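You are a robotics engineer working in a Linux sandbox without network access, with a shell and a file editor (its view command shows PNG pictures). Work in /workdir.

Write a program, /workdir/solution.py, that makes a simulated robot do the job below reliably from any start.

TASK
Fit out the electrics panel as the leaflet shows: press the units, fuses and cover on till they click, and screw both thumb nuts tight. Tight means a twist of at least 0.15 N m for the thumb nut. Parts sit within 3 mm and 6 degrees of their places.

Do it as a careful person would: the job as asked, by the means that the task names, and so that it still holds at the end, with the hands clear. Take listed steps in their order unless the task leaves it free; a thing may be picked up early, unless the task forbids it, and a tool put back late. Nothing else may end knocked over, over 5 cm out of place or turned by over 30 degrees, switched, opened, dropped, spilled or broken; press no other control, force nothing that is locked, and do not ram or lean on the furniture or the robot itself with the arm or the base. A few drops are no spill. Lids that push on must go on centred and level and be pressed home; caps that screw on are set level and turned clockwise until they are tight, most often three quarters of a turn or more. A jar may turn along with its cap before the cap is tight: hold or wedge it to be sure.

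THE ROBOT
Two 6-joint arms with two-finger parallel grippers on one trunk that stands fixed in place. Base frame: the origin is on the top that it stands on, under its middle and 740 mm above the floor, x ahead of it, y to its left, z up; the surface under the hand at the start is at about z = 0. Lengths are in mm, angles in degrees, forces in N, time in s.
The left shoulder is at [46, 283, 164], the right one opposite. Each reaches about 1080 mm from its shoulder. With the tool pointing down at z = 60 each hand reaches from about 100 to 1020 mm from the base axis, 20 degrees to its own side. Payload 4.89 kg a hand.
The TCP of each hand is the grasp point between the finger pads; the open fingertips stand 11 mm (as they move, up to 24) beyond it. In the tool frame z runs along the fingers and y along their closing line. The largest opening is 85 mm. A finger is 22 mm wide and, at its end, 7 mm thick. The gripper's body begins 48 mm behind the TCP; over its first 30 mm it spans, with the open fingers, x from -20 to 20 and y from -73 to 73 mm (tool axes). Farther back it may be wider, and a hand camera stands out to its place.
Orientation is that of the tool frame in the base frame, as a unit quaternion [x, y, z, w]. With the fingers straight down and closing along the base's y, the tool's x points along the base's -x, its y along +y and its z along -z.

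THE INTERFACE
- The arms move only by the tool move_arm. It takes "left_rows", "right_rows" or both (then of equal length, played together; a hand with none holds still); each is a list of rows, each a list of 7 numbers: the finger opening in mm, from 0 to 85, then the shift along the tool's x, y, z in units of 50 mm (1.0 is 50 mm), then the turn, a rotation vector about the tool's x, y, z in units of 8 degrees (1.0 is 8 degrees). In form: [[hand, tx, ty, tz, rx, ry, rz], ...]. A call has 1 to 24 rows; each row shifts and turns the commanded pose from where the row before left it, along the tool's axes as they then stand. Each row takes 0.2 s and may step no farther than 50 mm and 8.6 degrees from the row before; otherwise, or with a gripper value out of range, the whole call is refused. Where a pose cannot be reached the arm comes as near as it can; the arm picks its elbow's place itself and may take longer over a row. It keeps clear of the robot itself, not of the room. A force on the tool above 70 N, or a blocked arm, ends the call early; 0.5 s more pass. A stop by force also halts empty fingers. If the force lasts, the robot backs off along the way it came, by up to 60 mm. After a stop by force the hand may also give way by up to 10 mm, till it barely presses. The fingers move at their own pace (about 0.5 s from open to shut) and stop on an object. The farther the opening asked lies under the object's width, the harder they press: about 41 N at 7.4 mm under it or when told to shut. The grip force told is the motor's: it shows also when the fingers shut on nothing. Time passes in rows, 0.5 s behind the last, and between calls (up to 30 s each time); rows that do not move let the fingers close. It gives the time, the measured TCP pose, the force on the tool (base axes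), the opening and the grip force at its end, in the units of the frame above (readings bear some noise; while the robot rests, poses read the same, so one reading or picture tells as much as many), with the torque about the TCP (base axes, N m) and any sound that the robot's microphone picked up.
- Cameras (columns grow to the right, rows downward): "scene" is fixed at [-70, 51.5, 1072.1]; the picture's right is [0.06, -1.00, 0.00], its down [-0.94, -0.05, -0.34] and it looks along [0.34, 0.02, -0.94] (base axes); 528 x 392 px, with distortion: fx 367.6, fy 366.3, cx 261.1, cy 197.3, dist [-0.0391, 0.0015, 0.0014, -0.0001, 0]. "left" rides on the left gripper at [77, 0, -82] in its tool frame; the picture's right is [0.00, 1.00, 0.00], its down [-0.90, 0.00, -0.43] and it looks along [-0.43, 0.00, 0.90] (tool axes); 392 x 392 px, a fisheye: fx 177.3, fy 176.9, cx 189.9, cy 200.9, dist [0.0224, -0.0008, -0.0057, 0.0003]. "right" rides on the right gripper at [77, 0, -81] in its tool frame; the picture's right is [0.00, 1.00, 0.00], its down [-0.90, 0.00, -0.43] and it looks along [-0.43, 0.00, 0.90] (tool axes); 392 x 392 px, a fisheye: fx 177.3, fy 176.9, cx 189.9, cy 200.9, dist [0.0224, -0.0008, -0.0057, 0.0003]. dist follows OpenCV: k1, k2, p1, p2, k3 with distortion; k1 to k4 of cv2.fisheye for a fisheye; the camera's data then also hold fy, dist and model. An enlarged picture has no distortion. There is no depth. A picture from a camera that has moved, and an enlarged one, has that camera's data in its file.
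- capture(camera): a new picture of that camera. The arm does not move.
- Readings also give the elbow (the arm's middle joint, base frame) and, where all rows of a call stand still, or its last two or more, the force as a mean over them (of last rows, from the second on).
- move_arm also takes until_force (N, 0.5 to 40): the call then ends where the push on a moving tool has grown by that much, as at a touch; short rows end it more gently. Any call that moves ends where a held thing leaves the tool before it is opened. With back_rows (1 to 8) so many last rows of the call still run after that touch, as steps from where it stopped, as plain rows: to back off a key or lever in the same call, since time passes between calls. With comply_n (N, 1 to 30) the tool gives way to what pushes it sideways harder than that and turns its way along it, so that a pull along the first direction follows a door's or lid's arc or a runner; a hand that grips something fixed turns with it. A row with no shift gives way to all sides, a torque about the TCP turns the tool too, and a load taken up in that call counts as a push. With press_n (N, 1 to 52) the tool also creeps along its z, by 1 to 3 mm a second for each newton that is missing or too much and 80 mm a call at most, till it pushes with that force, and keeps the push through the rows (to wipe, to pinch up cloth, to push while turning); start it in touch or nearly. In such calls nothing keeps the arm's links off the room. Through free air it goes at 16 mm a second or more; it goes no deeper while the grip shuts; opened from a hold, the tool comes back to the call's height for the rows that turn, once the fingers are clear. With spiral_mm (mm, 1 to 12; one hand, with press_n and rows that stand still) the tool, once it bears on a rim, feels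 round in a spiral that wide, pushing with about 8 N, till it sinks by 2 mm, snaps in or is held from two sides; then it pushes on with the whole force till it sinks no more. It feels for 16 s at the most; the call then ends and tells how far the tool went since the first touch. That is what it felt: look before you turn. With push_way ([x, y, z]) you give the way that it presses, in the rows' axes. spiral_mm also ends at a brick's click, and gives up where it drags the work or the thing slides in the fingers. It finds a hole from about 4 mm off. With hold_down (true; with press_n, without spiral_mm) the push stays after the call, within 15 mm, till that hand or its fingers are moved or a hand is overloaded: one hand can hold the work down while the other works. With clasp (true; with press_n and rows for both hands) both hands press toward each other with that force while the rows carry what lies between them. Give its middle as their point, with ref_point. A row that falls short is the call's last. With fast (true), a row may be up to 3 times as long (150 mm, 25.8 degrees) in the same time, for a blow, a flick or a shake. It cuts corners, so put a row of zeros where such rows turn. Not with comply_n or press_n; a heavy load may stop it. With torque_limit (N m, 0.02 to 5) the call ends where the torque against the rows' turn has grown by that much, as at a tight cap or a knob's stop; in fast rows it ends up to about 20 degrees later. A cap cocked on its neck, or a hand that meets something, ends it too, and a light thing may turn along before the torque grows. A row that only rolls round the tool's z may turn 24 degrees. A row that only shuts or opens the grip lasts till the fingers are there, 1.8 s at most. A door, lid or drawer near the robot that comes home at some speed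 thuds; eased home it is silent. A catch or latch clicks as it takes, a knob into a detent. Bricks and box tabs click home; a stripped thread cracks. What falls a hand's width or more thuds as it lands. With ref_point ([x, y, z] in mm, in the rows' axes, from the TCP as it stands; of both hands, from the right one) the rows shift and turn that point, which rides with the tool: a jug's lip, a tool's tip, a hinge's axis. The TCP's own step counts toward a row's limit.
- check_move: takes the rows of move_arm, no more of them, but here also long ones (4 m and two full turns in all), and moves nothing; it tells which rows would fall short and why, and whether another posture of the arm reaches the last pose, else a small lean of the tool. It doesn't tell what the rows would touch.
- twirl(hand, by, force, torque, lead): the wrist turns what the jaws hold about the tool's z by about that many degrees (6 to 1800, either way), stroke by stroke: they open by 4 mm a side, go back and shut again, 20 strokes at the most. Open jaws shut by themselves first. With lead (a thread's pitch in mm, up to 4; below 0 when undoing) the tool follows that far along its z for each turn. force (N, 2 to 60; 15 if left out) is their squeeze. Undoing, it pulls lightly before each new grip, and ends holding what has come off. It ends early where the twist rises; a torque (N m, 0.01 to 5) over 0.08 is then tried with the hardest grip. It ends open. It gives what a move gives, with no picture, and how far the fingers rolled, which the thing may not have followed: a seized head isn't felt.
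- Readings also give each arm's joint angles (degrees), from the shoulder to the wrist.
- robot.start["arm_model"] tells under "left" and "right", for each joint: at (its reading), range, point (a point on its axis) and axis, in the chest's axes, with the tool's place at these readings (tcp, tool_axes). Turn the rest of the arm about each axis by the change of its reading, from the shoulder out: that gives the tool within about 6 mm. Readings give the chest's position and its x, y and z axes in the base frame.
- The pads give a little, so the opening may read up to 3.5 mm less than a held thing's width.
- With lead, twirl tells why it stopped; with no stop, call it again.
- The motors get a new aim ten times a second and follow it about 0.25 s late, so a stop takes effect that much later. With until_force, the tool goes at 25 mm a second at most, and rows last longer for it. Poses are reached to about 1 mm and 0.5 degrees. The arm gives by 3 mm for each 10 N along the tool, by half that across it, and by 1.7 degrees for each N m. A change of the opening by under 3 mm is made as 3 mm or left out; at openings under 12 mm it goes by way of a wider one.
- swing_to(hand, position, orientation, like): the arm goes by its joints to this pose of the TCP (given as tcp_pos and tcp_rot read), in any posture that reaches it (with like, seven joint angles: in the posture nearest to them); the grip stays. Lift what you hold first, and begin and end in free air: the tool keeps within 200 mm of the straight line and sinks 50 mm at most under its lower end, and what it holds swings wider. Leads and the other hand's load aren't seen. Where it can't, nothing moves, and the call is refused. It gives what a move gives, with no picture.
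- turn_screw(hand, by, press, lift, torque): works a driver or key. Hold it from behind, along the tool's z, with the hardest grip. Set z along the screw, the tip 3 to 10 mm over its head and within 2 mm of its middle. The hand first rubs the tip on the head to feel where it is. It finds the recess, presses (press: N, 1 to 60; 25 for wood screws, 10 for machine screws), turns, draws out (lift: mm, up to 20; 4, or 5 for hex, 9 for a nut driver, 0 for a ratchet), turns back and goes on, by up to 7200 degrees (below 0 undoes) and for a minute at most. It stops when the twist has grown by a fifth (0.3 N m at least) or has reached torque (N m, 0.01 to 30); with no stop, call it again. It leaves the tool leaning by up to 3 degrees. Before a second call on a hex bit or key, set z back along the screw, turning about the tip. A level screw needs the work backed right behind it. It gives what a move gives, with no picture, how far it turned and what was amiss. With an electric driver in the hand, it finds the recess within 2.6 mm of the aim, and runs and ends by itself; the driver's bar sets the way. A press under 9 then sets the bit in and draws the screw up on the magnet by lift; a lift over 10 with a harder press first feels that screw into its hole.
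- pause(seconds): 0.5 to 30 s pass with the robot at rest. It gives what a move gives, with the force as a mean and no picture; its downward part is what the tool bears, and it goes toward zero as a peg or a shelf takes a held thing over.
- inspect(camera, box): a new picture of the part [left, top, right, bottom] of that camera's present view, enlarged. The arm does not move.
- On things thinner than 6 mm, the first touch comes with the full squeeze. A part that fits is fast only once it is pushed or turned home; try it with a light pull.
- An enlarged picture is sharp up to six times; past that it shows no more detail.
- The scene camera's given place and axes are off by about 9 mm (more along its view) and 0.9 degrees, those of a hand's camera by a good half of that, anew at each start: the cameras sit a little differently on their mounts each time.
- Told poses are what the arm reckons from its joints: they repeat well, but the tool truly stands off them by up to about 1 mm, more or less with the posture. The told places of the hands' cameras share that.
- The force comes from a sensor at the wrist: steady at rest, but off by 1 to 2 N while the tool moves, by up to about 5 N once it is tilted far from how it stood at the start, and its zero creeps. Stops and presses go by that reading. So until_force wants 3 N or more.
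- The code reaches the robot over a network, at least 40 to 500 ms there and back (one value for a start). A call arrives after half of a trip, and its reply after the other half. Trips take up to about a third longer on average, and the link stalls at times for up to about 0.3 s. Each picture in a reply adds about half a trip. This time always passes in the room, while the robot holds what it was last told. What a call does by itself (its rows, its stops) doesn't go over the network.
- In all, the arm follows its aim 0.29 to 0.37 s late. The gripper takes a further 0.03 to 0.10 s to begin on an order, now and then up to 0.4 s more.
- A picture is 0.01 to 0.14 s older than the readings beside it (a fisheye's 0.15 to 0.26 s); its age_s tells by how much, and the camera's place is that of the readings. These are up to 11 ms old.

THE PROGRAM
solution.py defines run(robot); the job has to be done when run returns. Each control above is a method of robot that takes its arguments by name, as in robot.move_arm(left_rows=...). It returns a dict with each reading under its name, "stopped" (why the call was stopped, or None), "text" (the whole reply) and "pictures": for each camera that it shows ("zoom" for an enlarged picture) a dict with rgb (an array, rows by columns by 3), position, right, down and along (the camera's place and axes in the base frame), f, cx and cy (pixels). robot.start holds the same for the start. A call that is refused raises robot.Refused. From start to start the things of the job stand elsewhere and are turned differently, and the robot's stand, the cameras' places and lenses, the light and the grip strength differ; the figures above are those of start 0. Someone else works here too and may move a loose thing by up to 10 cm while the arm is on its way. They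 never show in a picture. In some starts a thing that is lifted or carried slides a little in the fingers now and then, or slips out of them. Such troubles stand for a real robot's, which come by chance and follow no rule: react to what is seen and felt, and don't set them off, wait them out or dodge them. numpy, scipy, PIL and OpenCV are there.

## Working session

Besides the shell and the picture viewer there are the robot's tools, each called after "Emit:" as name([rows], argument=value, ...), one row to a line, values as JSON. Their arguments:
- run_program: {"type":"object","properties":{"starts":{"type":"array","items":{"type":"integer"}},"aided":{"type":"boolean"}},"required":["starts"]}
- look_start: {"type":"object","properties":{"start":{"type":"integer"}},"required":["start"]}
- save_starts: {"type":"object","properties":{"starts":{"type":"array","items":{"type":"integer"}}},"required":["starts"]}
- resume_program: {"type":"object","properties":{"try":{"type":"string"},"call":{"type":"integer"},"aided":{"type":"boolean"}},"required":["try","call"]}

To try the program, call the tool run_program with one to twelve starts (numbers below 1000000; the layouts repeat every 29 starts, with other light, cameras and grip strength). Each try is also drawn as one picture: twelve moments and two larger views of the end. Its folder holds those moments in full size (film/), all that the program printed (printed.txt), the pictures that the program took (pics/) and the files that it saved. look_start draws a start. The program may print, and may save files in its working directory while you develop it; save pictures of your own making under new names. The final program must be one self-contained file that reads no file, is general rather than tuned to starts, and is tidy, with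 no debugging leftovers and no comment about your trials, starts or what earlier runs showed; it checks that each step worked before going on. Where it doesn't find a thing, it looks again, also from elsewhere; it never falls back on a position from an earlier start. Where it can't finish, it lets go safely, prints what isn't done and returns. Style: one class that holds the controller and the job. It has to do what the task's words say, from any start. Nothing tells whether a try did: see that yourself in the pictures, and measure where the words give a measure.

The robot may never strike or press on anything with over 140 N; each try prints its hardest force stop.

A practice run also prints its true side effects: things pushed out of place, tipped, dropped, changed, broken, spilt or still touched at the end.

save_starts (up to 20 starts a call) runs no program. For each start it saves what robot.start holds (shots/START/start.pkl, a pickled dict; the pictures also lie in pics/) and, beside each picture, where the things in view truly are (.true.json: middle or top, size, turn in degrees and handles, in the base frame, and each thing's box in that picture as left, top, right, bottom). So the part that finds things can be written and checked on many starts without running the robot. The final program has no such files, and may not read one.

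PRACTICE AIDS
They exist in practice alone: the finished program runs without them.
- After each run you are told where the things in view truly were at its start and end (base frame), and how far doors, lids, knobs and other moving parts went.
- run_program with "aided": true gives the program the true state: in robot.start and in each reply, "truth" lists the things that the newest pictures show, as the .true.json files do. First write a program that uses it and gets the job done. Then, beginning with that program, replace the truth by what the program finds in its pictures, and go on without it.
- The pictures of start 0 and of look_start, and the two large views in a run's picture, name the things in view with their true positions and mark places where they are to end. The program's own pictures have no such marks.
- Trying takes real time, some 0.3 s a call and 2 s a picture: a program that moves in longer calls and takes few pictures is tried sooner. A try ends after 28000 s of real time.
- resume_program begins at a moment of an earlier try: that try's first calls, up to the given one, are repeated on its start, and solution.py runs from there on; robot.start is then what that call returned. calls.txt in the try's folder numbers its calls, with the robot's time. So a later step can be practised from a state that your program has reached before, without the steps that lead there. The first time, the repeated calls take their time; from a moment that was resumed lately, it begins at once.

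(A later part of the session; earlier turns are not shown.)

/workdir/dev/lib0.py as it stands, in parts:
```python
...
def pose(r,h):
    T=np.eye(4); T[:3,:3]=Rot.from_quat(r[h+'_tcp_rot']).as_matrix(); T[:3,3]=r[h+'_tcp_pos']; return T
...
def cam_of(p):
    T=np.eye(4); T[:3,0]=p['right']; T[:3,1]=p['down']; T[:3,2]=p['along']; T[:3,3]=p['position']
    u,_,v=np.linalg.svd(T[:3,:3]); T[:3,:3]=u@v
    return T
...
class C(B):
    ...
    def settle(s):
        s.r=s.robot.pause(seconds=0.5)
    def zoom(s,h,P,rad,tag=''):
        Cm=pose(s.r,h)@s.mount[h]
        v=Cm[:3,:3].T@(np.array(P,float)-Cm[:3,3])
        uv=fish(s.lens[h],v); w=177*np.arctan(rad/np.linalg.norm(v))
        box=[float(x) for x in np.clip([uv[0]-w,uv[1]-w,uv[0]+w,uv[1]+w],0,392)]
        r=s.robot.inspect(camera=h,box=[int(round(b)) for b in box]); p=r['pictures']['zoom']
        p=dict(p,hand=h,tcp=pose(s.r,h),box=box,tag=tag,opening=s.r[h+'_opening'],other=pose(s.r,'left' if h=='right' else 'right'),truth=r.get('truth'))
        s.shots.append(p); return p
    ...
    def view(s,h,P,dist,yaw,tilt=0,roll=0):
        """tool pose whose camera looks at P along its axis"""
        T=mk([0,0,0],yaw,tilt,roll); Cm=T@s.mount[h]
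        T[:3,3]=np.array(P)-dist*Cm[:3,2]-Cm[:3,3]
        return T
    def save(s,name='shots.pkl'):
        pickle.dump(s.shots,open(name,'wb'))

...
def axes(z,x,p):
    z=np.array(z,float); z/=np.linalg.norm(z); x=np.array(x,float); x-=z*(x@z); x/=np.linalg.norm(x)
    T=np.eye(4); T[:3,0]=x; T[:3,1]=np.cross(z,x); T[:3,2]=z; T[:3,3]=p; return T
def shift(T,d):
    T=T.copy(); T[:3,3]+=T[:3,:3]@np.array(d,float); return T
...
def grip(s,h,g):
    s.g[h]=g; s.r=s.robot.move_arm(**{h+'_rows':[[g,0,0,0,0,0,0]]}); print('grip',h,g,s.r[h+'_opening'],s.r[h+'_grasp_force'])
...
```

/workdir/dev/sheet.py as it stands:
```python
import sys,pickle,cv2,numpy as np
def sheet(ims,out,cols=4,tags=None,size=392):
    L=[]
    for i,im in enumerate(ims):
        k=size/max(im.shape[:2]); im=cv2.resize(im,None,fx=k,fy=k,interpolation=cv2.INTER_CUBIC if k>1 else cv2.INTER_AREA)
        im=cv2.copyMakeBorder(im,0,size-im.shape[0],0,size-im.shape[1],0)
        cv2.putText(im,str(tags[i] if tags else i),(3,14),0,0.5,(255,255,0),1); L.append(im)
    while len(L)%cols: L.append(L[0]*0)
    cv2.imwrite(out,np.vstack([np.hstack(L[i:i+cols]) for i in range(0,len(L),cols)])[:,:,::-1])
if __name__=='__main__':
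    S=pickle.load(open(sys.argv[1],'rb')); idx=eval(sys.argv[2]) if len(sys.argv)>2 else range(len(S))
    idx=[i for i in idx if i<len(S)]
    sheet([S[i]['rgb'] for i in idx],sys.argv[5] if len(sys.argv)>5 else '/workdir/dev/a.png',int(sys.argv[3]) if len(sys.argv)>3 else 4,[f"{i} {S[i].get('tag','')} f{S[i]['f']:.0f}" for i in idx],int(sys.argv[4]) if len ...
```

```bash
cd /workdir; python3 dev/sheet.py runs/007_start0/shots.pkl "[0,1,2,3,4,6,8,9,10,15,16,17]" 4 450 dev/a.png;  python3 dev/sheet.py runs/007_start0/shots.pkl "[19,21,22,23,26,27,28,29,32,34,35,36]" 4 450 dev/b.png
```

```text
(no output)
```

View /workdir/dev/a.png

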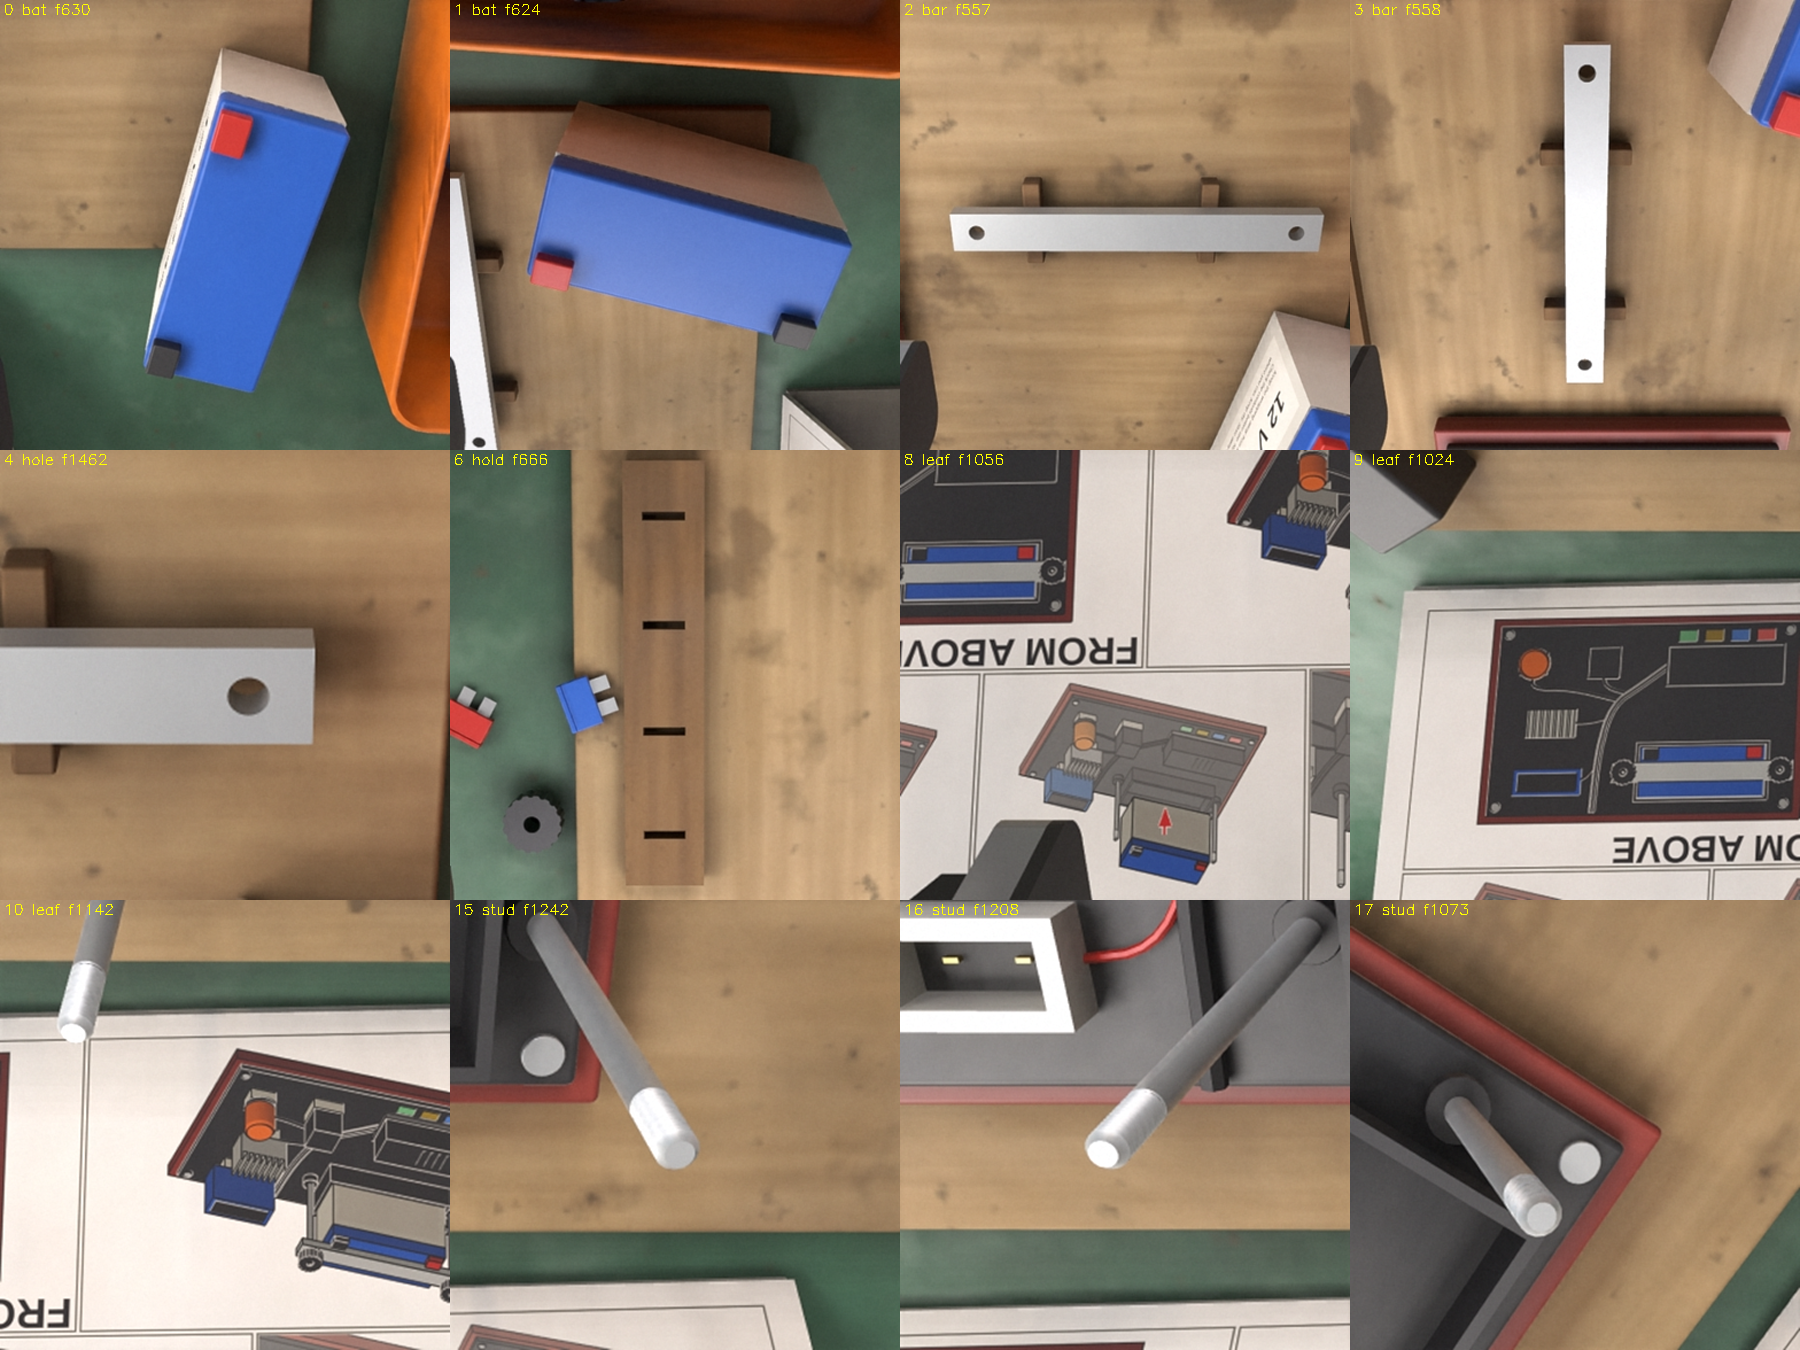

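View /workdir/dev/b.png

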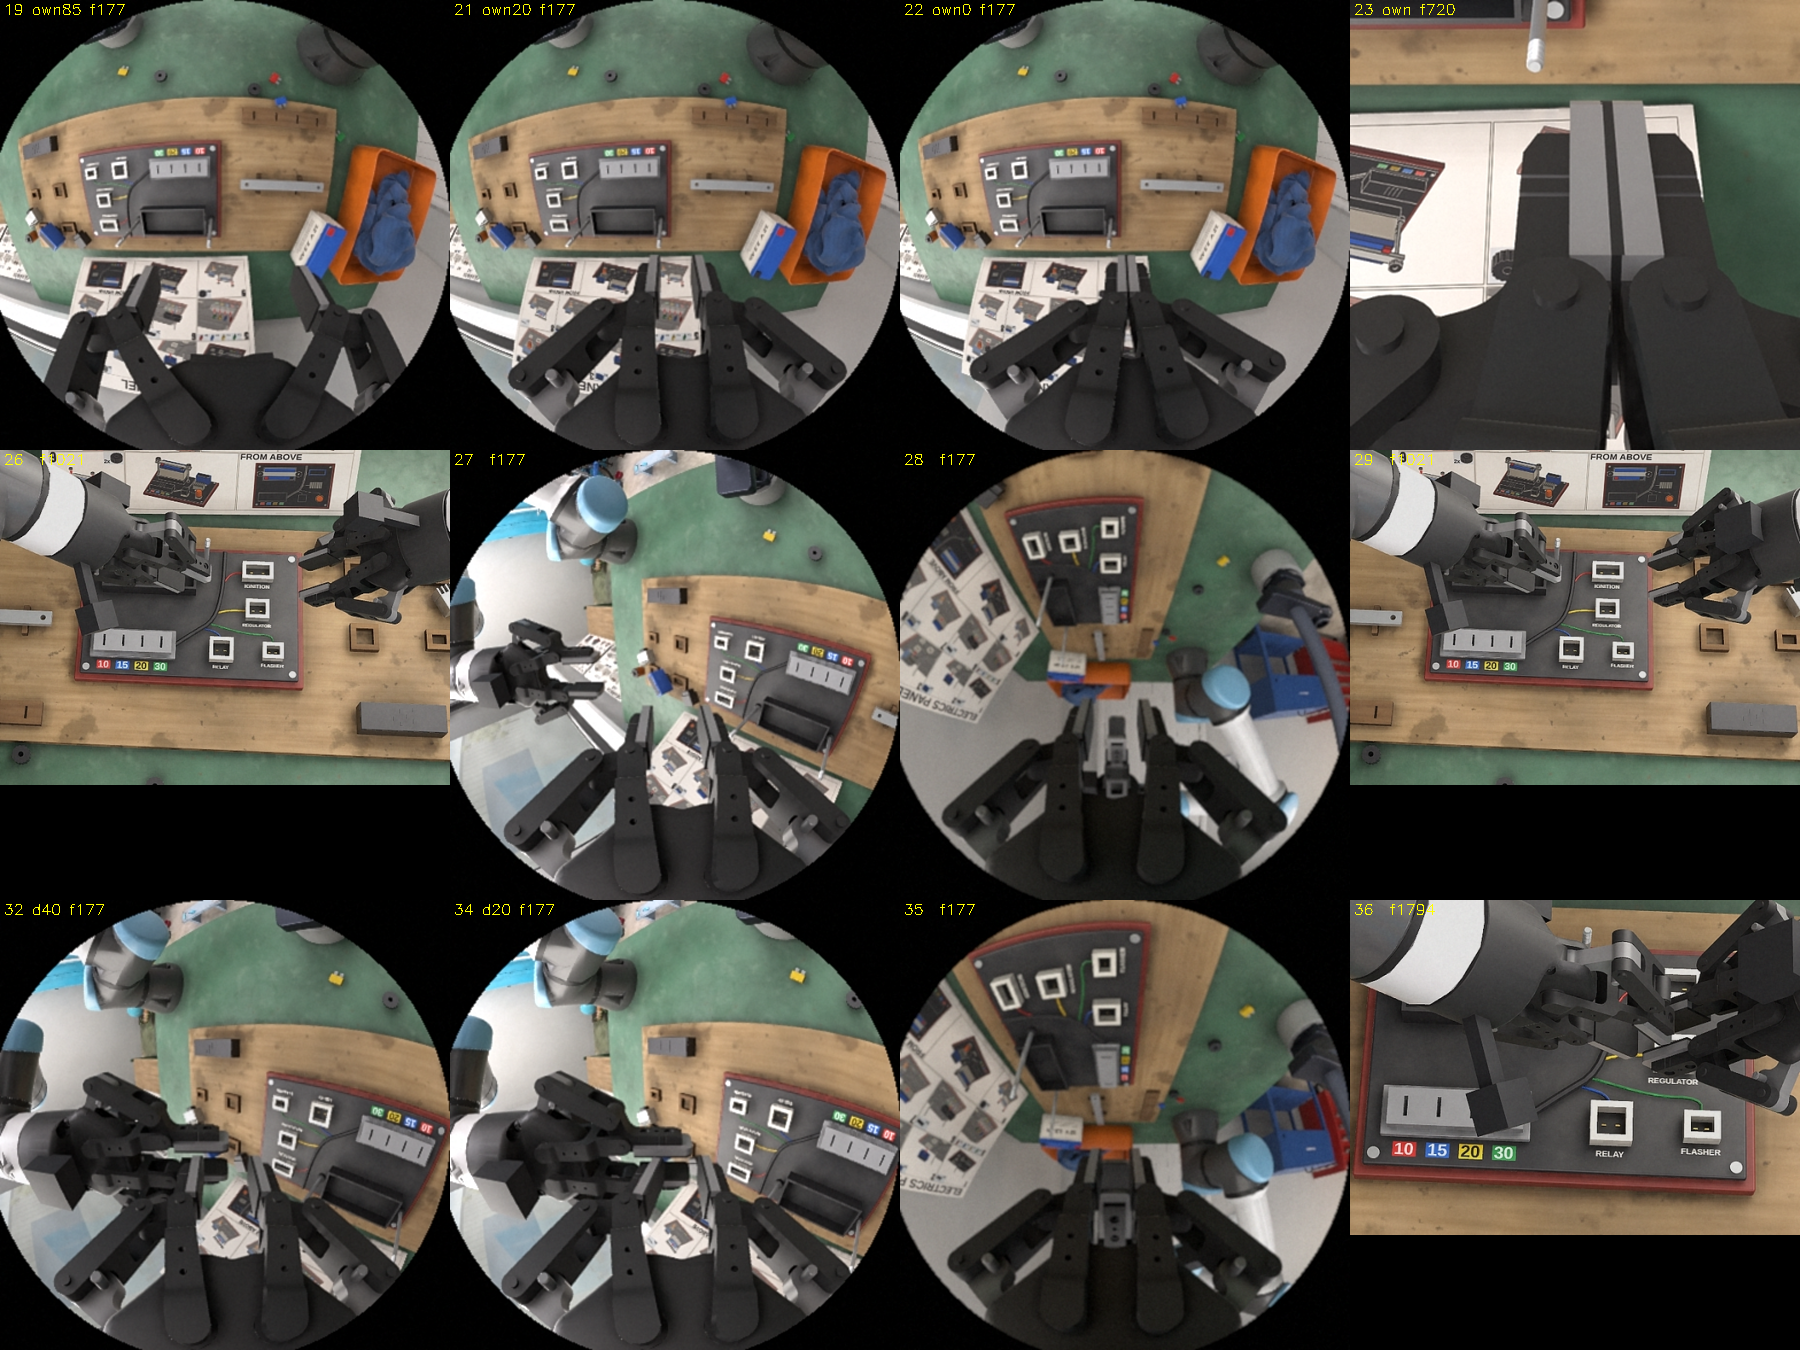

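```bash
cd /workdir; cat > solution.py <<'E'
import numpy as np, pickle, sys, os, time
def run(robot):
    sys.path.insert(0,'/workdir/dev')
    from lib0 import C,mk,axes,shift,pose
    b=C(robot); t0=time.time()
    def show(tag,h='right'):
        r=b.r; print(tag,r[h+'_tcp_pos'],r[h+'_tcp_rot'],r[h+'_contact_force'],r[h+'_opening'],r['stopped'],r['clock'])
    def mv(rows,h='right',**k): b.r=robot.move_arm(**{h+'_rows':rows},**k)
    b.goj('left',mk([450,450,330],0))
    b.goj('right',mk([130,-150,80],0)); show('a')
    for i in range(3): b.settle(); show('pause')
    for i in range(4): mv([[85,0,0,0,0,0,0]]); show('zero')
    for i in range(6): mv([[85,0.01,0,0,0,0,0]]); show('x-0.5'); b.settle(); show('   ')
    for i in range(3): mv([[85,0,0.2,0,0,0,0]]); show('y+10'); b.settle(); show('   ')
    for g in (85,60,40,25,12,0):
        b.go('right',mk([130,-150,35],0),g); b.settle(); show('g%d'%g)
        mv([[g,0,0,0.04,0,0,0]]*15,until_force=4); show('touch'); print(b.r['text'][:200])
        b.settle(); show('pause')
        if g==0:
            for i in range(3): mv([[g,0,0,0.02,0,0,0]]); show('push1')
            for i in range(2): mv([[g,0,0,0,0,0,0]]); show('zero')
            mv([[g,0,0,-0.1,0,0,0]]); show('back5')
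    b.go('right',mk([130,-150,200],0),85)
    print('T',time.time()-t0)
    # stand
    for T in (mk([200,-100,150],180),mk([130,-150,130],90)):
        b.goj('right',T); b.settle(); b.cap('right','stand'); b.zoom('right',[20,0,70],110,'stand')
    b.goj('right',mk([350,-150,250],0))
    # calibration views
    for h,s in(('right',1),('left',-1)):
        for yaw,tilt,roll,d in[(0,0,0,300),(0,-25,0,260),(0,25,0,300),(90*s,0,0,300),(90*s,20,0,300),(90*s,0,20,300),(180*s*0.9,0,0,300),(180*s*0.9,-10,-20,300),(-60*s,0,0,300)]:
            b.goj(h,b.view(h,[350,40,35],d,yaw,tilt,roll)); b.settle()
            for P in ([345,-15,35],[330,125,35],[420,40,60]): b.zoom(h,P,80,'cal')
        b.goj(h,mk([450,-450*s,330],0))
    print('T',time.time()-t0)
    # gripper shape
    H=np.array([330,0,250.])
    for x in([1,0,0],[0,0,1]):
        b.goj('left',axes([0,-1,-0.0],x,H+[0,40,0]) if 0 else mk(H+[0,60,0],0 if x[0] else -90))
        T=axes([0,1,-0.3],[0,0.3,1],[0,0,0]); Cm=T@b.mount['right']; T[:3,3]=H+[0,60,50]-300*Cm[:3,2]-Cm[:3,3]
        b.goj('right',T)
        for g in((85,40,0) if not x[0] else (85,)):
            b.grip('left',g); b.settle(); b.zoom('right',H+[0,60,70],130,'grip%d'%g); b.zoom('right',H+[0,60,10],60,'grip%d'%g)
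    for g in (0,20,85):
        b.grip('left',g); b.grip('right',g); b.settle()
        for h in('left','right'): b.zoom(h,shift(pose(b.r,h),[0,0,5])[:3,3],30 if g<80 else 55,'own%d'%g)
    b.save()
    print('T',time.time()-t0)
E
```

```text
(no output)
```

Emit:
run_program(starts=[0])

```text
start 0: the program ran to its end; ended at 211 s after 196 calls; force stops 0; side effects: none; picture: runs/008_start0/film.png
truly, at the start (base frame, mm): bike battery middle [459.0, 393.0, 58.0], turned -16.0 degrees; battery clamp bar middle [348.0, 317.0, 26.0], turned -90.0 degrees; thumb nut middle [171.0, 259.0, 7.0], turned 170.0 degrees; thumb nut middle [139.0, 91.0, 7.0], turned 59.0 degrees; red blade fuse middle [145.0, 300.0, 3.0], turned 61.0 degrees; blue blade fuse middle [194.0, 308.0, 15.0], turned 20.0 degrees; yellow blade fuse middle [110.0, 14.0, 3.0], turned 157.0 degrees; green blade fuse middle [241.0, 440.0, 3.0], turned -130.0 degrees; fuse cover middle [233.0, -210.0, 25.0], turned -90.0 degrees; ignition unit middle [448.0, -215.0, 38.0], turned 41.0 degrees; finned regulator middle [399.0, -291.0, 25.0], turned 117.0 degrees; starter relay middle [463.0, -129.0, 26.0], turned -142.0 degrees; flasher can middle [463.0, -339.0, 22.0], turned -75.0 degrees; electrics leaflet middle [617.0, 52.0, 133.0], turned -88.0 degrees; electrics panel middle [363.0, 55.0, 76.0], turned -90.0 degrees; electrics board middle [343.0, 55.0, 11.0], turned -90.0 degrees
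truly, at the end (base frame, mm): bike battery middle [459.0, 393.0, 58.0], turned -16.0 degrees; battery clamp bar middle [348.0, 317.0, 26.0], turned -90.0 degrees; thumb nut middle [171.0, 259.0, 7.0], turned 170.0 degrees; thumb nut middle [139.0, 91.0, 7.0], turned 59.0 degrees; red blade fuse middle [145.0, 300.0, 3.0], turned 61.0 degrees; blue blade fuse middle [194.0, 308.0, 15.0], turned 20.0 degrees; yellow blade fuse middle [110.0, 14.0, 3.0], turned 157.0 degrees; green blade fuse middle [241.0, 440.0, 3.0], turned -130.0 degrees; fuse cover middle [233.0, -210.0, 25.0], turned -90.0 degrees; ignition unit middle [448.0, -215.0, 38.0], turned 41.0 degrees; finned regulator middle [399.0, -291.0, 25.0], turned 117.0 degrees; starter relay middle [463.0, -129.0, 26.0], turned -142.0 degrees; flasher can middle [463.0, -339.0, 22.0], turned -75.0 degrees; electrics panel middle [363.0, 55.0, 76.0], turned -90.0 degrees; electrics board middle [343.0, 55.0, 11.0], turned -90.0 degrees; electrics leaflet middle [617.0, 52.0, 133.0], turned -88.0 degrees
 ] [-0.69  0.11 -0.23] [48.1, 3.9, 0.0, 104.3, 107.8, 90.5, 48.3]
right J err [ 0.51 -0.43  0.34] [0.27 0.07 0.17] [62.2, 4.6, 0.0, 121.6, 138.8, 111.8, 59.4]
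right J err [-0.37 -0.37 -0.07] [ 0.14  0.04 -0.09] [34.9, 18.4, 0.0, 83.9, 81.4, 75.9, 32.5]
right J err [ 0.67 -0.23  0.1 ] [-0.16  0.    0.16] [38.9, 1.2, 0.0, 107.1, 108.3, 90.0, -51.2]
right J err [-1.13  0.78  0.2 ] [ 0.05 -0.28  0.17] [50.4, 18.6, 0.0, 83.4, 86.0, 102.8, -38.0]
right J err [0.44 0.17 0.41] [-0.12  0.18 -0.36] [52.6, -5.8, 0.0, 121.2, 128.2, 105.8, -38.9]
right J err [-0.18  0.22 -0.1 ] [-0.11  0.02  0.28] [38.6, 9.3, 0.0, 98.1, 107.4, 89.9, -123.7]
right J err [ 0.16  0.   -1.02] [ 0.19 -0.01  0.04] [40.5, 32.8, 0.0, 65.9, 76.3, 92.4, -122.9]
right J err [-0.6  -0.07  0.7 ] [-0.2   0.11  0.1 ] [49.0, 10.9, 0.0, 96.0, 106.7, 90.0, 108.9]
right J err [-2.1 -0.2  0.4] [-0.11  0.11  0.11] [-24.6, -17.4, 0.0, 107.0, 89.7, 90.0, -24.7]
left J err [-0.47  0.24 -0.79] [0.34 0.23 0.  ] [40.8, -6.1, 0.0, 114.2, 108.0, 90.3, 40.8]
left J err [-0.03  0.09  0.36] [ 0.09 -0.04 -0.14] [56.5, -6.0, 0.0, 132.6, 141.0, 110.7, 53.9]
left J err [-0.05  0.54 -0.18] [-0.22  0.04 -0.05] [28.1, 10.8, 0.0, 93.4, 82.0, 78.4, 25.9]
left J err [0.54 0.57 0.21] [ 0.08 -0.08 -0.16] [30.5, -7.8, 0.0, 115.5, 107.8, 90.1, -59.7]
left J err [-0.36 -0.52 -0.39] [ 0.12 -0.11 -0.23] [44.9, 9.1, 0.0, 95.8, 90.5, 104.1, -43.4]
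left J err [-0.15  0.87  0.74] [0.04 0.27 0.12] [22.4, 7.8, 0.0, 98.9, 88.2, 82.3, -68.7]
left J err [-0.08 -0.77 -0.59] [-0.17  0.32 -0.05] [31.3, 1.3, 0.0, 107.0, 107.9, 89.9, -130.7]
left J err [ 0.15  0.21 -0.25] [ 0.32 -0.01 -0.07] [10.2, -9.0, 0.0, 123.4, 115.8, 67.5, -149.8]
left J err [ 0.2  -0.07  0.51] [-0.2  -0.11 -0.25] [42.7, 1.3, 0.0, 107.0, 108.5, 89.9, 102.5]
left J err [-1.5 -0.2  1. ] [ 0.   -0.23  0.34] [-24.5, -17.2, 0.0, 106.7, 89.4, 90.0, -24.2]
T 101.14886689186096
left J err [-1.4  0.8 -0.8] [ 0.69  0.23 -0.23] [36.2, -6.8, 0.0, 110.8, 103.7, 90.7, 36.0]
right J err [-0.07 -1.09  1.75] [ 0.24 -0.26  0.08] [-11.7, -32.3, 0.0, 121.0, 54.7, 20.0, 54.1]
grip left 85 85.2 0.0
left J err [-0.1  0.2  0. ] [-0.08  0.24 -0.  ] [35.7, -7.0, 0.0, 110.9, 103.9, 89.8, -54.3]
right J err [0.23 0.41 0.55] [-0.03 -0.15 -0.23] [-11.4, -32.1, 0.0, 121.2, 55.3, 20.0, 54.8]
grip left 85 85.2 0.1
grip left 40 40.0 0.0
grip left 0 0.0 32.4
grip left 0 0.0 32.2
grip right 0 0.0 32.7
grip left 20 20.0 0.0
grip right 20 20.0 0.1
grip left 85 85.2 0.0
grip right 85 85.2 0.0
T 121.0363929271698
```

```bash
cd /workdir; grep -v -E "^(left_|right_|clock|chest|$)" runs/008_start0/printed.txt | head -90 | cut -c1-170; python3 dev/sheet.py runs/008_start0/shots.pkl "[1,3,58,59,60,61,62,63,64,65,66,67,68,69,70]" 5 380 dev/a.png
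```

```text
left J err [-0.3 -0.6  0.2] [-0.11  0.    0.  ] [-24.4, -17.1, 0.0, 106.8, 89.7, 89.9, -24.5]
right J err [ 0.  -0.2 -0.6] [-0.23  0.23 -0.11] [46.9, -23.9, 0.0, 150.0, 126.1, 90.2, 47.0]
a [130.0, -150.2, 79.4] [0.001, 1.0, -0.002, 0.002] [0.0, 0.0, 0.2] 85.2 None 5.7
pause [130.4, -150.1, 79.5] [0.0, 1.0, -0.002, 0.001] [0.1, 0.4, 0.4] 85.2 None 6.9
pause [130.4, -150.0, 79.5] [0.0, 1.0, -0.002, 0.001] [0.2, 0.1, 0.3] 85.2 None 8.0
pause [130.4, -150.0, 79.5] [0.0, 1.0, -0.002, 0.001] [-0.2, 0.0, 0.1] 85.2 None 9.2
zero [130.4, -150.0, 79.5] [0.0, 1.0, -0.002, 0.001] [0.2, 0.2, 0.3] 85.2 None 10.1
zero [130.4, -150.0, 79.5] [0.0, 1.0, -0.002, 0.001] [-0.1, -0.1, 0.2] 85.2 None 11.0
zero [130.4, -150.0, 79.5] [0.0, 1.0, -0.002, 0.001] [0.1, 0.2, 0.1] 85.2 None 12.0
zero [130.4, -150.0, 79.5] [0.0, 1.0, -0.002, 0.001] [0.0, 0.5, 0.4] 85.2 None 12.9
x-0.5 [129.4, -150.4, 79.8] [0.0, 1.0, -0.002, 0.001] [-0.4, 0.2, 0.1] 85.2 None 13.8
    [129.5, -150.4, 79.8] [0.0, 1.0, -0.002, 0.001] [-0.1, 0.0, 0.3] 85.2 None 15.0
x-0.5 [129.5, -150.4, 79.8] [0.0, 1.0, -0.002, 0.001] [0.0, 0.2, 0.1] 85.2 None 15.9
    [129.5, -150.4, 79.8] [0.0, 1.0, -0.002, 0.001] [0.0, 0.1, 0.0] 85.2 None 17.1
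x-0.5 [129.5, -150.4, 79.8] [0.0, 1.0, -0.002, 0.001] [-0.2, 0.2, 0.1] 85.2 None 18.0
    [129.5, -150.4, 79.8] [0.0, 1.0, -0.002, 0.001] [-0.1, 0.2, 0.3] 85.2 None 19.2
x-0.5 [128.2, -150.4, 79.7] [0.0, 1.0, -0.002, 0.001] [-0.1, 0.3, 0.2] 85.2 None 20.1
    [128.3, -150.4, 79.7] [0.0, 1.0, -0.002, 0.001] [0.1, 0.1, 0.0] 85.2 None 21.3
x-0.5 [128.3, -150.4, 79.7] [0.0, 1.0, -0.002, 0.001] [0.2, 0.1, 0.2] 85.2 None 22.2
    [128.3, -150.3, 79.7] [0.0, 1.0, -0.002, 0.001] [0.2, 0.0, 0.2] 85.2 None 23.4
x-0.5 [127.5, -150.4, 79.7] [0.0, 1.0, -0.002, 0.001] [0.0, 0.2, 0.0] 85.2 None 24.3
    [127.5, -150.4, 79.7] [0.0, 1.0, -0.002, 0.001] [-0.2, 0.3, 0.1] 85.2 None 25.5
y+10 [126.9, -140.0, 79.6] [0.0, 1.0, -0.002, 0.001] [-0.1, 0.2, 0.6] 85.2 None 26.4
    [126.9, -140.2, 79.6] [0.0, 1.0, 0.002, 0.001] [-0.2, 0.3, -0.1] 85.2 None 27.6
y+10 [127.2, -130.1, 79.4] [0.0, 1.0, 0.001, 0.001] [-0.2, -0.1, 0.2] 85.2 None 28.5
    [127.1, -130.3, 79.3] [0.001, 1.0, 0.002, 0.001] [0.0, -0.2, 0.1] 85.2 None 29.6
y+10 [126.6, -120.3, 79.5] [0.0, 1.0, 0.001, 0.001] [-0.2, 0.1, 0.0] 85.2 None 30.6
    [126.6, -120.3, 79.6] [0.001, 1.0, 0.002, 0.001] [0.0, 0.0, 0.1] 85.2 None 31.7
right err [ 1.1 -0.1  0.4] [-0.11 -0.11  0.  ] [46.6, -15.1, 0.0, 154.3, 139.1, 90.0, 46.7]
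g85 [131.1, -149.8, 35.3] [0.0, 1.0, -0.003, -0.001] [-0.5, 0.5, 0.3] 85.2 None 34.1
touch [130.9, -150.1, 10.5] [0.0, 1.0, -0.002, -0.001] [0.0, -0.2, 1.2] 85.2 stopped in row 15 (right hand): the force on the tool changed by as much as was asked; the co
lef
pause [130.9, -150.1, 10.6] [0.0, 1.0, -0.002, -0.001] [-0.4, -0.2, 1.1] 85.2 None 38.9
right err [-0.3  0.2 -0.7] [ 0.    0.11 -0.11] [46.9, -15.0, 0.0, 154.5, 139.5, 90.1, 47.0]
g60 [129.8, -149.8, 34.3] [0.001, 1.0, 0.0, 0.001] [0.2, 0.0, -0.4] 60.0 None 41.5
touch [129.9, -149.3, 18.4] [0.0, 1.0, -0.001, 0.001] [0.3, 0.6, 1.7] 60.0 stopped in row 10 (right hand): the force on the tool changed by as much as was asked; the comm
le
pause [129.9, -149.3, 18.4] [0.0, 1.0, 0.0, 0.001] [0.1, 0.5, 1.3] 60.0 None 45.4
right err [-0.3 -0.8 -0.1] [0.   0.11 0.  ] [46.7, -15.3, 0.0, 154.6, 139.3, 90.1, 46.8]
g40 [129.8, -150.7, 34.9] [0.0, 1.0, 0.0, 0.001] [0.1, 0.0, -0.4] 40.0 None 47.5
touch [130.0, -150.6, 22.2] [0.0, 1.0, -0.001, 0.001] [-0.1, 0.3, 1.1] 40.0 stopped in row 9 (right hand): the force on the tool changed by as much as was asked; the comm
le
pause [130.0, -150.6, 22.2] [0.0, 1.0, -0.001, 0.001] [-0.3, 0.0, 0.8] 40.4 None 51.1
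right err [-0.3  0.1  0. ] [0.   0.11 0.  ] [46.9, -15.1, 0.0, 154.4, 139.4, 90.1, 47.0]
g25 [129.8, -150.0, 34.9] [0.001, 1.0, -0.001, 0.001] [-0.2, -0.1, -0.1] 25.2 None 53.3
touch [129.9, -149.6, 23.6] [0.0, 1.0, -0.001, 0.001] [0.2, 0.3, 1.2] 25.2 stopped in row 8 (right hand): the force on the tool changed by as much as was asked; the comma
le
pause [129.9, -149.6, 23.6] [0.0, 1.0, -0.001, 0.001] [-0.1, 0.4, 0.8] 25.2 None 56.7
right err [-0.1 -0.4 -0.4] [ 0.34 -0.46  0.  ] [46.1, -15.4, 0.0, 154.6, 139.2, 89.4, 46.2]
g12 [129.9, -150.4, 34.6] [0.0, 1.0, 0.003, -0.004] [-0.1, -0.1, 0.2] 12.4 None 59.4
touch [130.1, -149.9, 24.2] [0.0, 1.0, 0.003, -0.004] [0.1, 0.3, 1.2] 12.0 stopped in row 8 (right hand): the force on the tool changed by as much as was asked; the comma
le
pause [130.1, -149.9, 24.2] [0.0, 1.0, 0.003, -0.004] [0.2, 0.2, 0.7] 12.0 None 62.8
right err [-0.3 -0.4  0.5] [-0.11  0.11  0.  ] [46.9, -15.3, 0.0, 154.5, 139.1, 90.1, 46.9]
g0 [129.8, -150.4, 35.4] [0.0, 1.0, -0.001, 0.001] [0.2, 0.0, -0.1] 0.0 None 65.5
touch [129.7, -150.2, 23.6] [0.0, 1.0, -0.001, 0.001] [0.2, 0.4, 0.3] 0.0 stopped in row 8 (right hand): the force on the tool changed by as much as was asked; the comman
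le
pause [129.7, -150.2, 23.6] [0.0, 1.0, -0.001, 0.001] [0.0, 0.2, 0.3] 0.0 None 69.0
push1 [129.7, -150.2, 23.6] [0.0, 1.0, -0.001, 0.001] [-0.7, -0.7, 3.8] 0.0 None 69.9
push1 [129.7, -150.2, 23.6] [0.0, 1.0, -0.001, 0.001] [-1.4, -1.4, 7.1] 0.0 None 70.8
push1 [129.7, -150.2, 23.6] [0.0, 1.0, -0.001, 0.001] [-1.8, -2.2, 10.2] 0.0 None 71.8
zero [129.7, -150.2, 23.6] [0.0, 1.0, -0.001, 0.001] [-1.9, -2.4, 10.1] 0.0 None 72.7
zero [129.7, -150.2, 23.6] [0.0, 1.0, -0.001, 0.001] [-1.7, -2.3, 10.4] 0.0 None 73.6
back5 [129.8, -149.9, 25.4] [0.0, 1.0, -0.001, 0.001] [-0.3, 0.1, 0.5] 0.0 None 74.5
right err [-0.5 -0.5  0.2] [0.34 0.23 0.  ] [46.7, -34.9, 0.0, 135.3, 100.8, 89.9, 46.7]
T 34.637234926223755
right J err [-0.2  0.2 -0.5] [0.34 0.34 0.11] [43.9, -17.0, 0.0, 134.0, 116.5, 90.1, -136.2]
right J err [ 1.1 -0.4 -0.7] [-0.32  0.16  0.32] [46.6, -30.3, 0.0, 144.4, 114.5, 90.1, -43.7]
right J err [ 0.7 -0.6  0. ] [ 0.23 -0.23 -0.34] [22.9, -15.0, 0.0, 117.1, 102.0, 89.8, 23.2]
right J err [-1.23 -0.47 -1.8 ] [-0.69  0.11 -0.23] [48.1, 3.9, 0.0, 104.3, 107.8, 90.5, 48.3]
right J err [ 0.51 -0.43  0.34] [0.27 0.07 0.17] [62.2, 4.6, 0.0, 121.6, 138.8, 111.8, 59.4]
right J err [-0.37 -0.37 -0.07] [ 0.14  0.04 -0.09] [34.9, 18.4, 0.0, 83.9, 81.4, 75.9, 32.5]
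right J err [ 0.67 -0.23  0.1 ] [-0.16  0.    0.16] [38.9, 1.2, 0.0, 107.1, 108.3, 90.0, -51.2]
right J err [-1.13  0.78  0.2 ] [ 0.05 -0.28  0.17] [50.4, 18.6, 0.0, 83.4, 86.0, 102.8, -38.0]
right J err [0.44 0.17 0.41] [-0.12  0.18 -0.36] [52.6, -5.8, 0.0, 121.2, 128.2, 105.8, -38.9]
right J err [-0.18  0.22 -0.1 ] [-0.11  0.02  0.28] [38.6, 9.3, 0.0, 98.1, 107.4, 89.9, -123.7]
right J err [ 0.16  0.   -1.02] [ 0.19 -0.01  0.04] [40.5, 32.8, 0.0, 65.9, 76.3, 92.4, -122.9]
right J err [-0.6  -0.07  0.7 ] [-0.2   0.11  0.1 ] [49.0, 10.9, 0.0, 96.0, 106.7, 90.0, 108.9]
right J err [-2.1 -0.2  0.4] [-0.11  0.11  0.11] [-24.6, -17.4, 0.0, 107.0, 89.7, 90.0, -24.7]
left J err [-0.47  0.24 -0.79] [0.34 0.23 0.  ] [40.8, -6.1, 0.0, 114.2, 108.0, 90.3, 40.8]
left J err [-0.03  0.09  0.36] [ 0.09 -0.04 -0.14] [56.5, -6.0, 0.0, 132.6, 141.0, 110.7, 53.9]
left J err [-0.05  0.54 -0.18] [-0.22  0.04 -0.05] [28.1, 10.8, 0.0, 93.4, 82.0, 78.4, 25.9]
left J err [0.54 0.57 0.21] [ 0.08 -0.08 -0.16] [30.5, -7.8, 0.0, 115.5, 107.8, 90.1, -59.7]
left J err [-0.36 -0.52 -0.39] [ 0.12 -0.11 -0.23] [44.9, 9.1, 0.0, 95.8, 90.5, 104.1, -43.4]
left J err [-0.15  0.87  0.74] [0.04 0.27 0.12] [22.4, 7.8, 0.0, 98.9, 88.2, 82.3, -68.7]
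left J err [-0.08 -0.77 -0.59] [-0.17  0.32 -0.05] [31.3, 1.3, 0.0, 107.0, 107.9, 89.9, -130.7]
left J err [ 0.15  0.21 -0.25] [ 0.32 -0.01 -0.07] [10.2, -9.0, 0.0, 123.4, 115.8, 67.5, -149.8]
left J err [ 0.2  -0.07  0.51] [-0.2  -0.11 -0.25] [42.7, 1.3, 0.0, 107.0, 108.5, 89.9, 102.5]
left J err [-1.5 -0.2  1. ] [ 0.   -0.23  0.34] [-24.5, -17.2, 0.0, 106.7, 89.4, 90.0, -24.2]
T 101.14886689186096
```

View /workdir/dev/a.png

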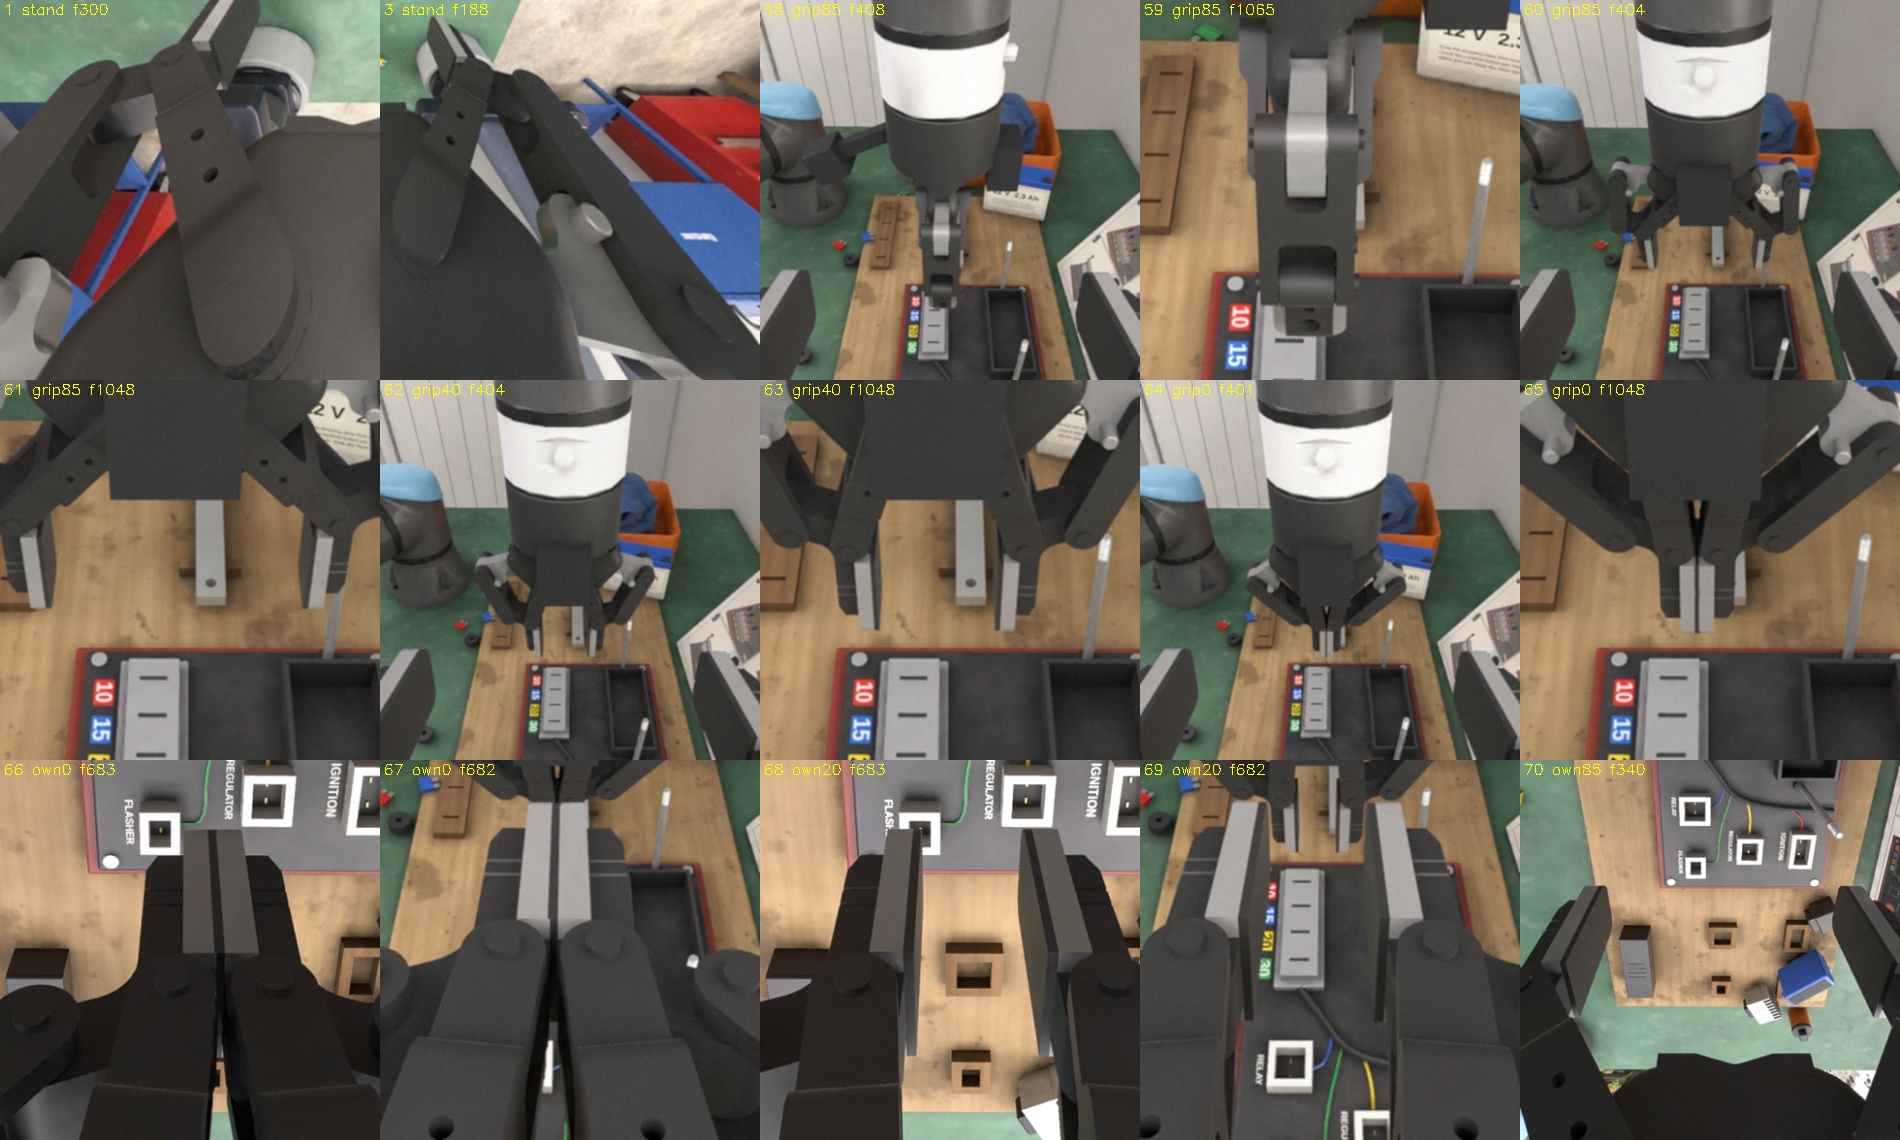

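```bash
cd /workdir; grep -m3 -A0 "stopped in row" runs/008_start0/printed.txt | cut -c1-400; grep -A1 "^touch" runs/008_start0/printed.txt | head -3 | cut -c1-500; cat > dev/ba0.py <<'E'
# hand-eye by sparse features, to measure the panel
import sys,pickle,cv2,numpy as np,itertools
sys.path.insert(0,'/workdir/dev')
from lib0 import cam_of
from scipy.spatial.transform import Rotation as Rot
from scipy.optimize import least_squares
S=pickle.load(open('/workdir/runs/008_start0/shots.pkl','rb'))
S=[s for s in S if s.get('tag')=='cal']
def ortho(s,C,z,x0=240,x1=490,y0=-110,y1=220,k=3):
    xs=np.arange(x1,x0,-1/k); ys=np.arange(y1,y0,-1/k); Y,X=np.meshgrid(ys,xs)
    P=np.stack([X,Y,0*X+z],-1); v=(P-C[:3,3])@C[:3,:3]
    u=(s['cx']+s['f']*v[...,0]/v[...,2]).astype('f4'); w=(s['cy']+s['f']*v[...,1]/v[...,2]).astype('f4')
    return cv2.remap(s['rgb'],u,w,cv2.INTER_CUBIC)
if __name__=='__main__':
    for i in (0,):
        im=np.maximum(ortho(S[0],cam_of(S[0]),30,k=4),0)
        for j in (1,2):
            o=ortho(S[j],cam_of(S[j]),30,k=4); m=im.sum(2)==0; im[m]=o[m]
        for x in range(240,490,10):
            cv2.line(im,(0,(490-x)*4),(12,(490-x)*4),(255,255,0)); cv2.putText(im,str(x-363),(14,(490-x)*4+4),0,.4,(255,255,0))
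        for y in range(-110,220,10):
            cv2.line(im,((220-y)*4,0),((220-y)*4,12),(255,255,0)); cv2.putText(im,str(y-55),((220-y)*4-12,24),0,.35,(255,255,0))
        cv2.imwrite('/workdir/dev/a.png',im[:,:,::-1])
E
python3 dev/ba0.py; python3 dev/sheet.py runs/008_start0/shots.pkl "range(4,31)" 9 210 dev/b.png
```

```text
touch [130.9, -150.1, 10.5] [0.0, 1.0, -0.002, -0.001] [0.0, -0.2, 1.2] 85.2 stopped in row 15 (right hand): the force on the tool changed by as much as was asked; the commanded pose now lies on the row's line, as far along as the tool got 37.7
--
touch [129.9, -149.3, 18.4] [0.0, 1.0, -0.001, 0.001] [0.3, 0.6, 1.7] 60.0 stopped in row 10 (right hand): the force on the tool changed by as much as was asked; the commanded pose now lies on the row's line, as far along as the tool got 44.3
--
touch [130.0, -150.6, 22.2] [0.0, 1.0, -0.001, 0.001] [-0.1, 0.3, 1.1] 40.0 stopped in row 9 (right hand): the force on the tool changed by as much as was asked; the commanded pose now lies on the row's line, as far along as the tool got 49.9
touch [130.9, -150.1, 10.5] [0.0, 1.0, -0.002, -0.001] [0.0, -0.2, 1.2] 85.2 stopped in row 15 (right hand): the force on the tool changed by as much as was asked; the commanded pose now lies on the row's line, as far along as the tool got 37.7
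clock: 37.7
--
```

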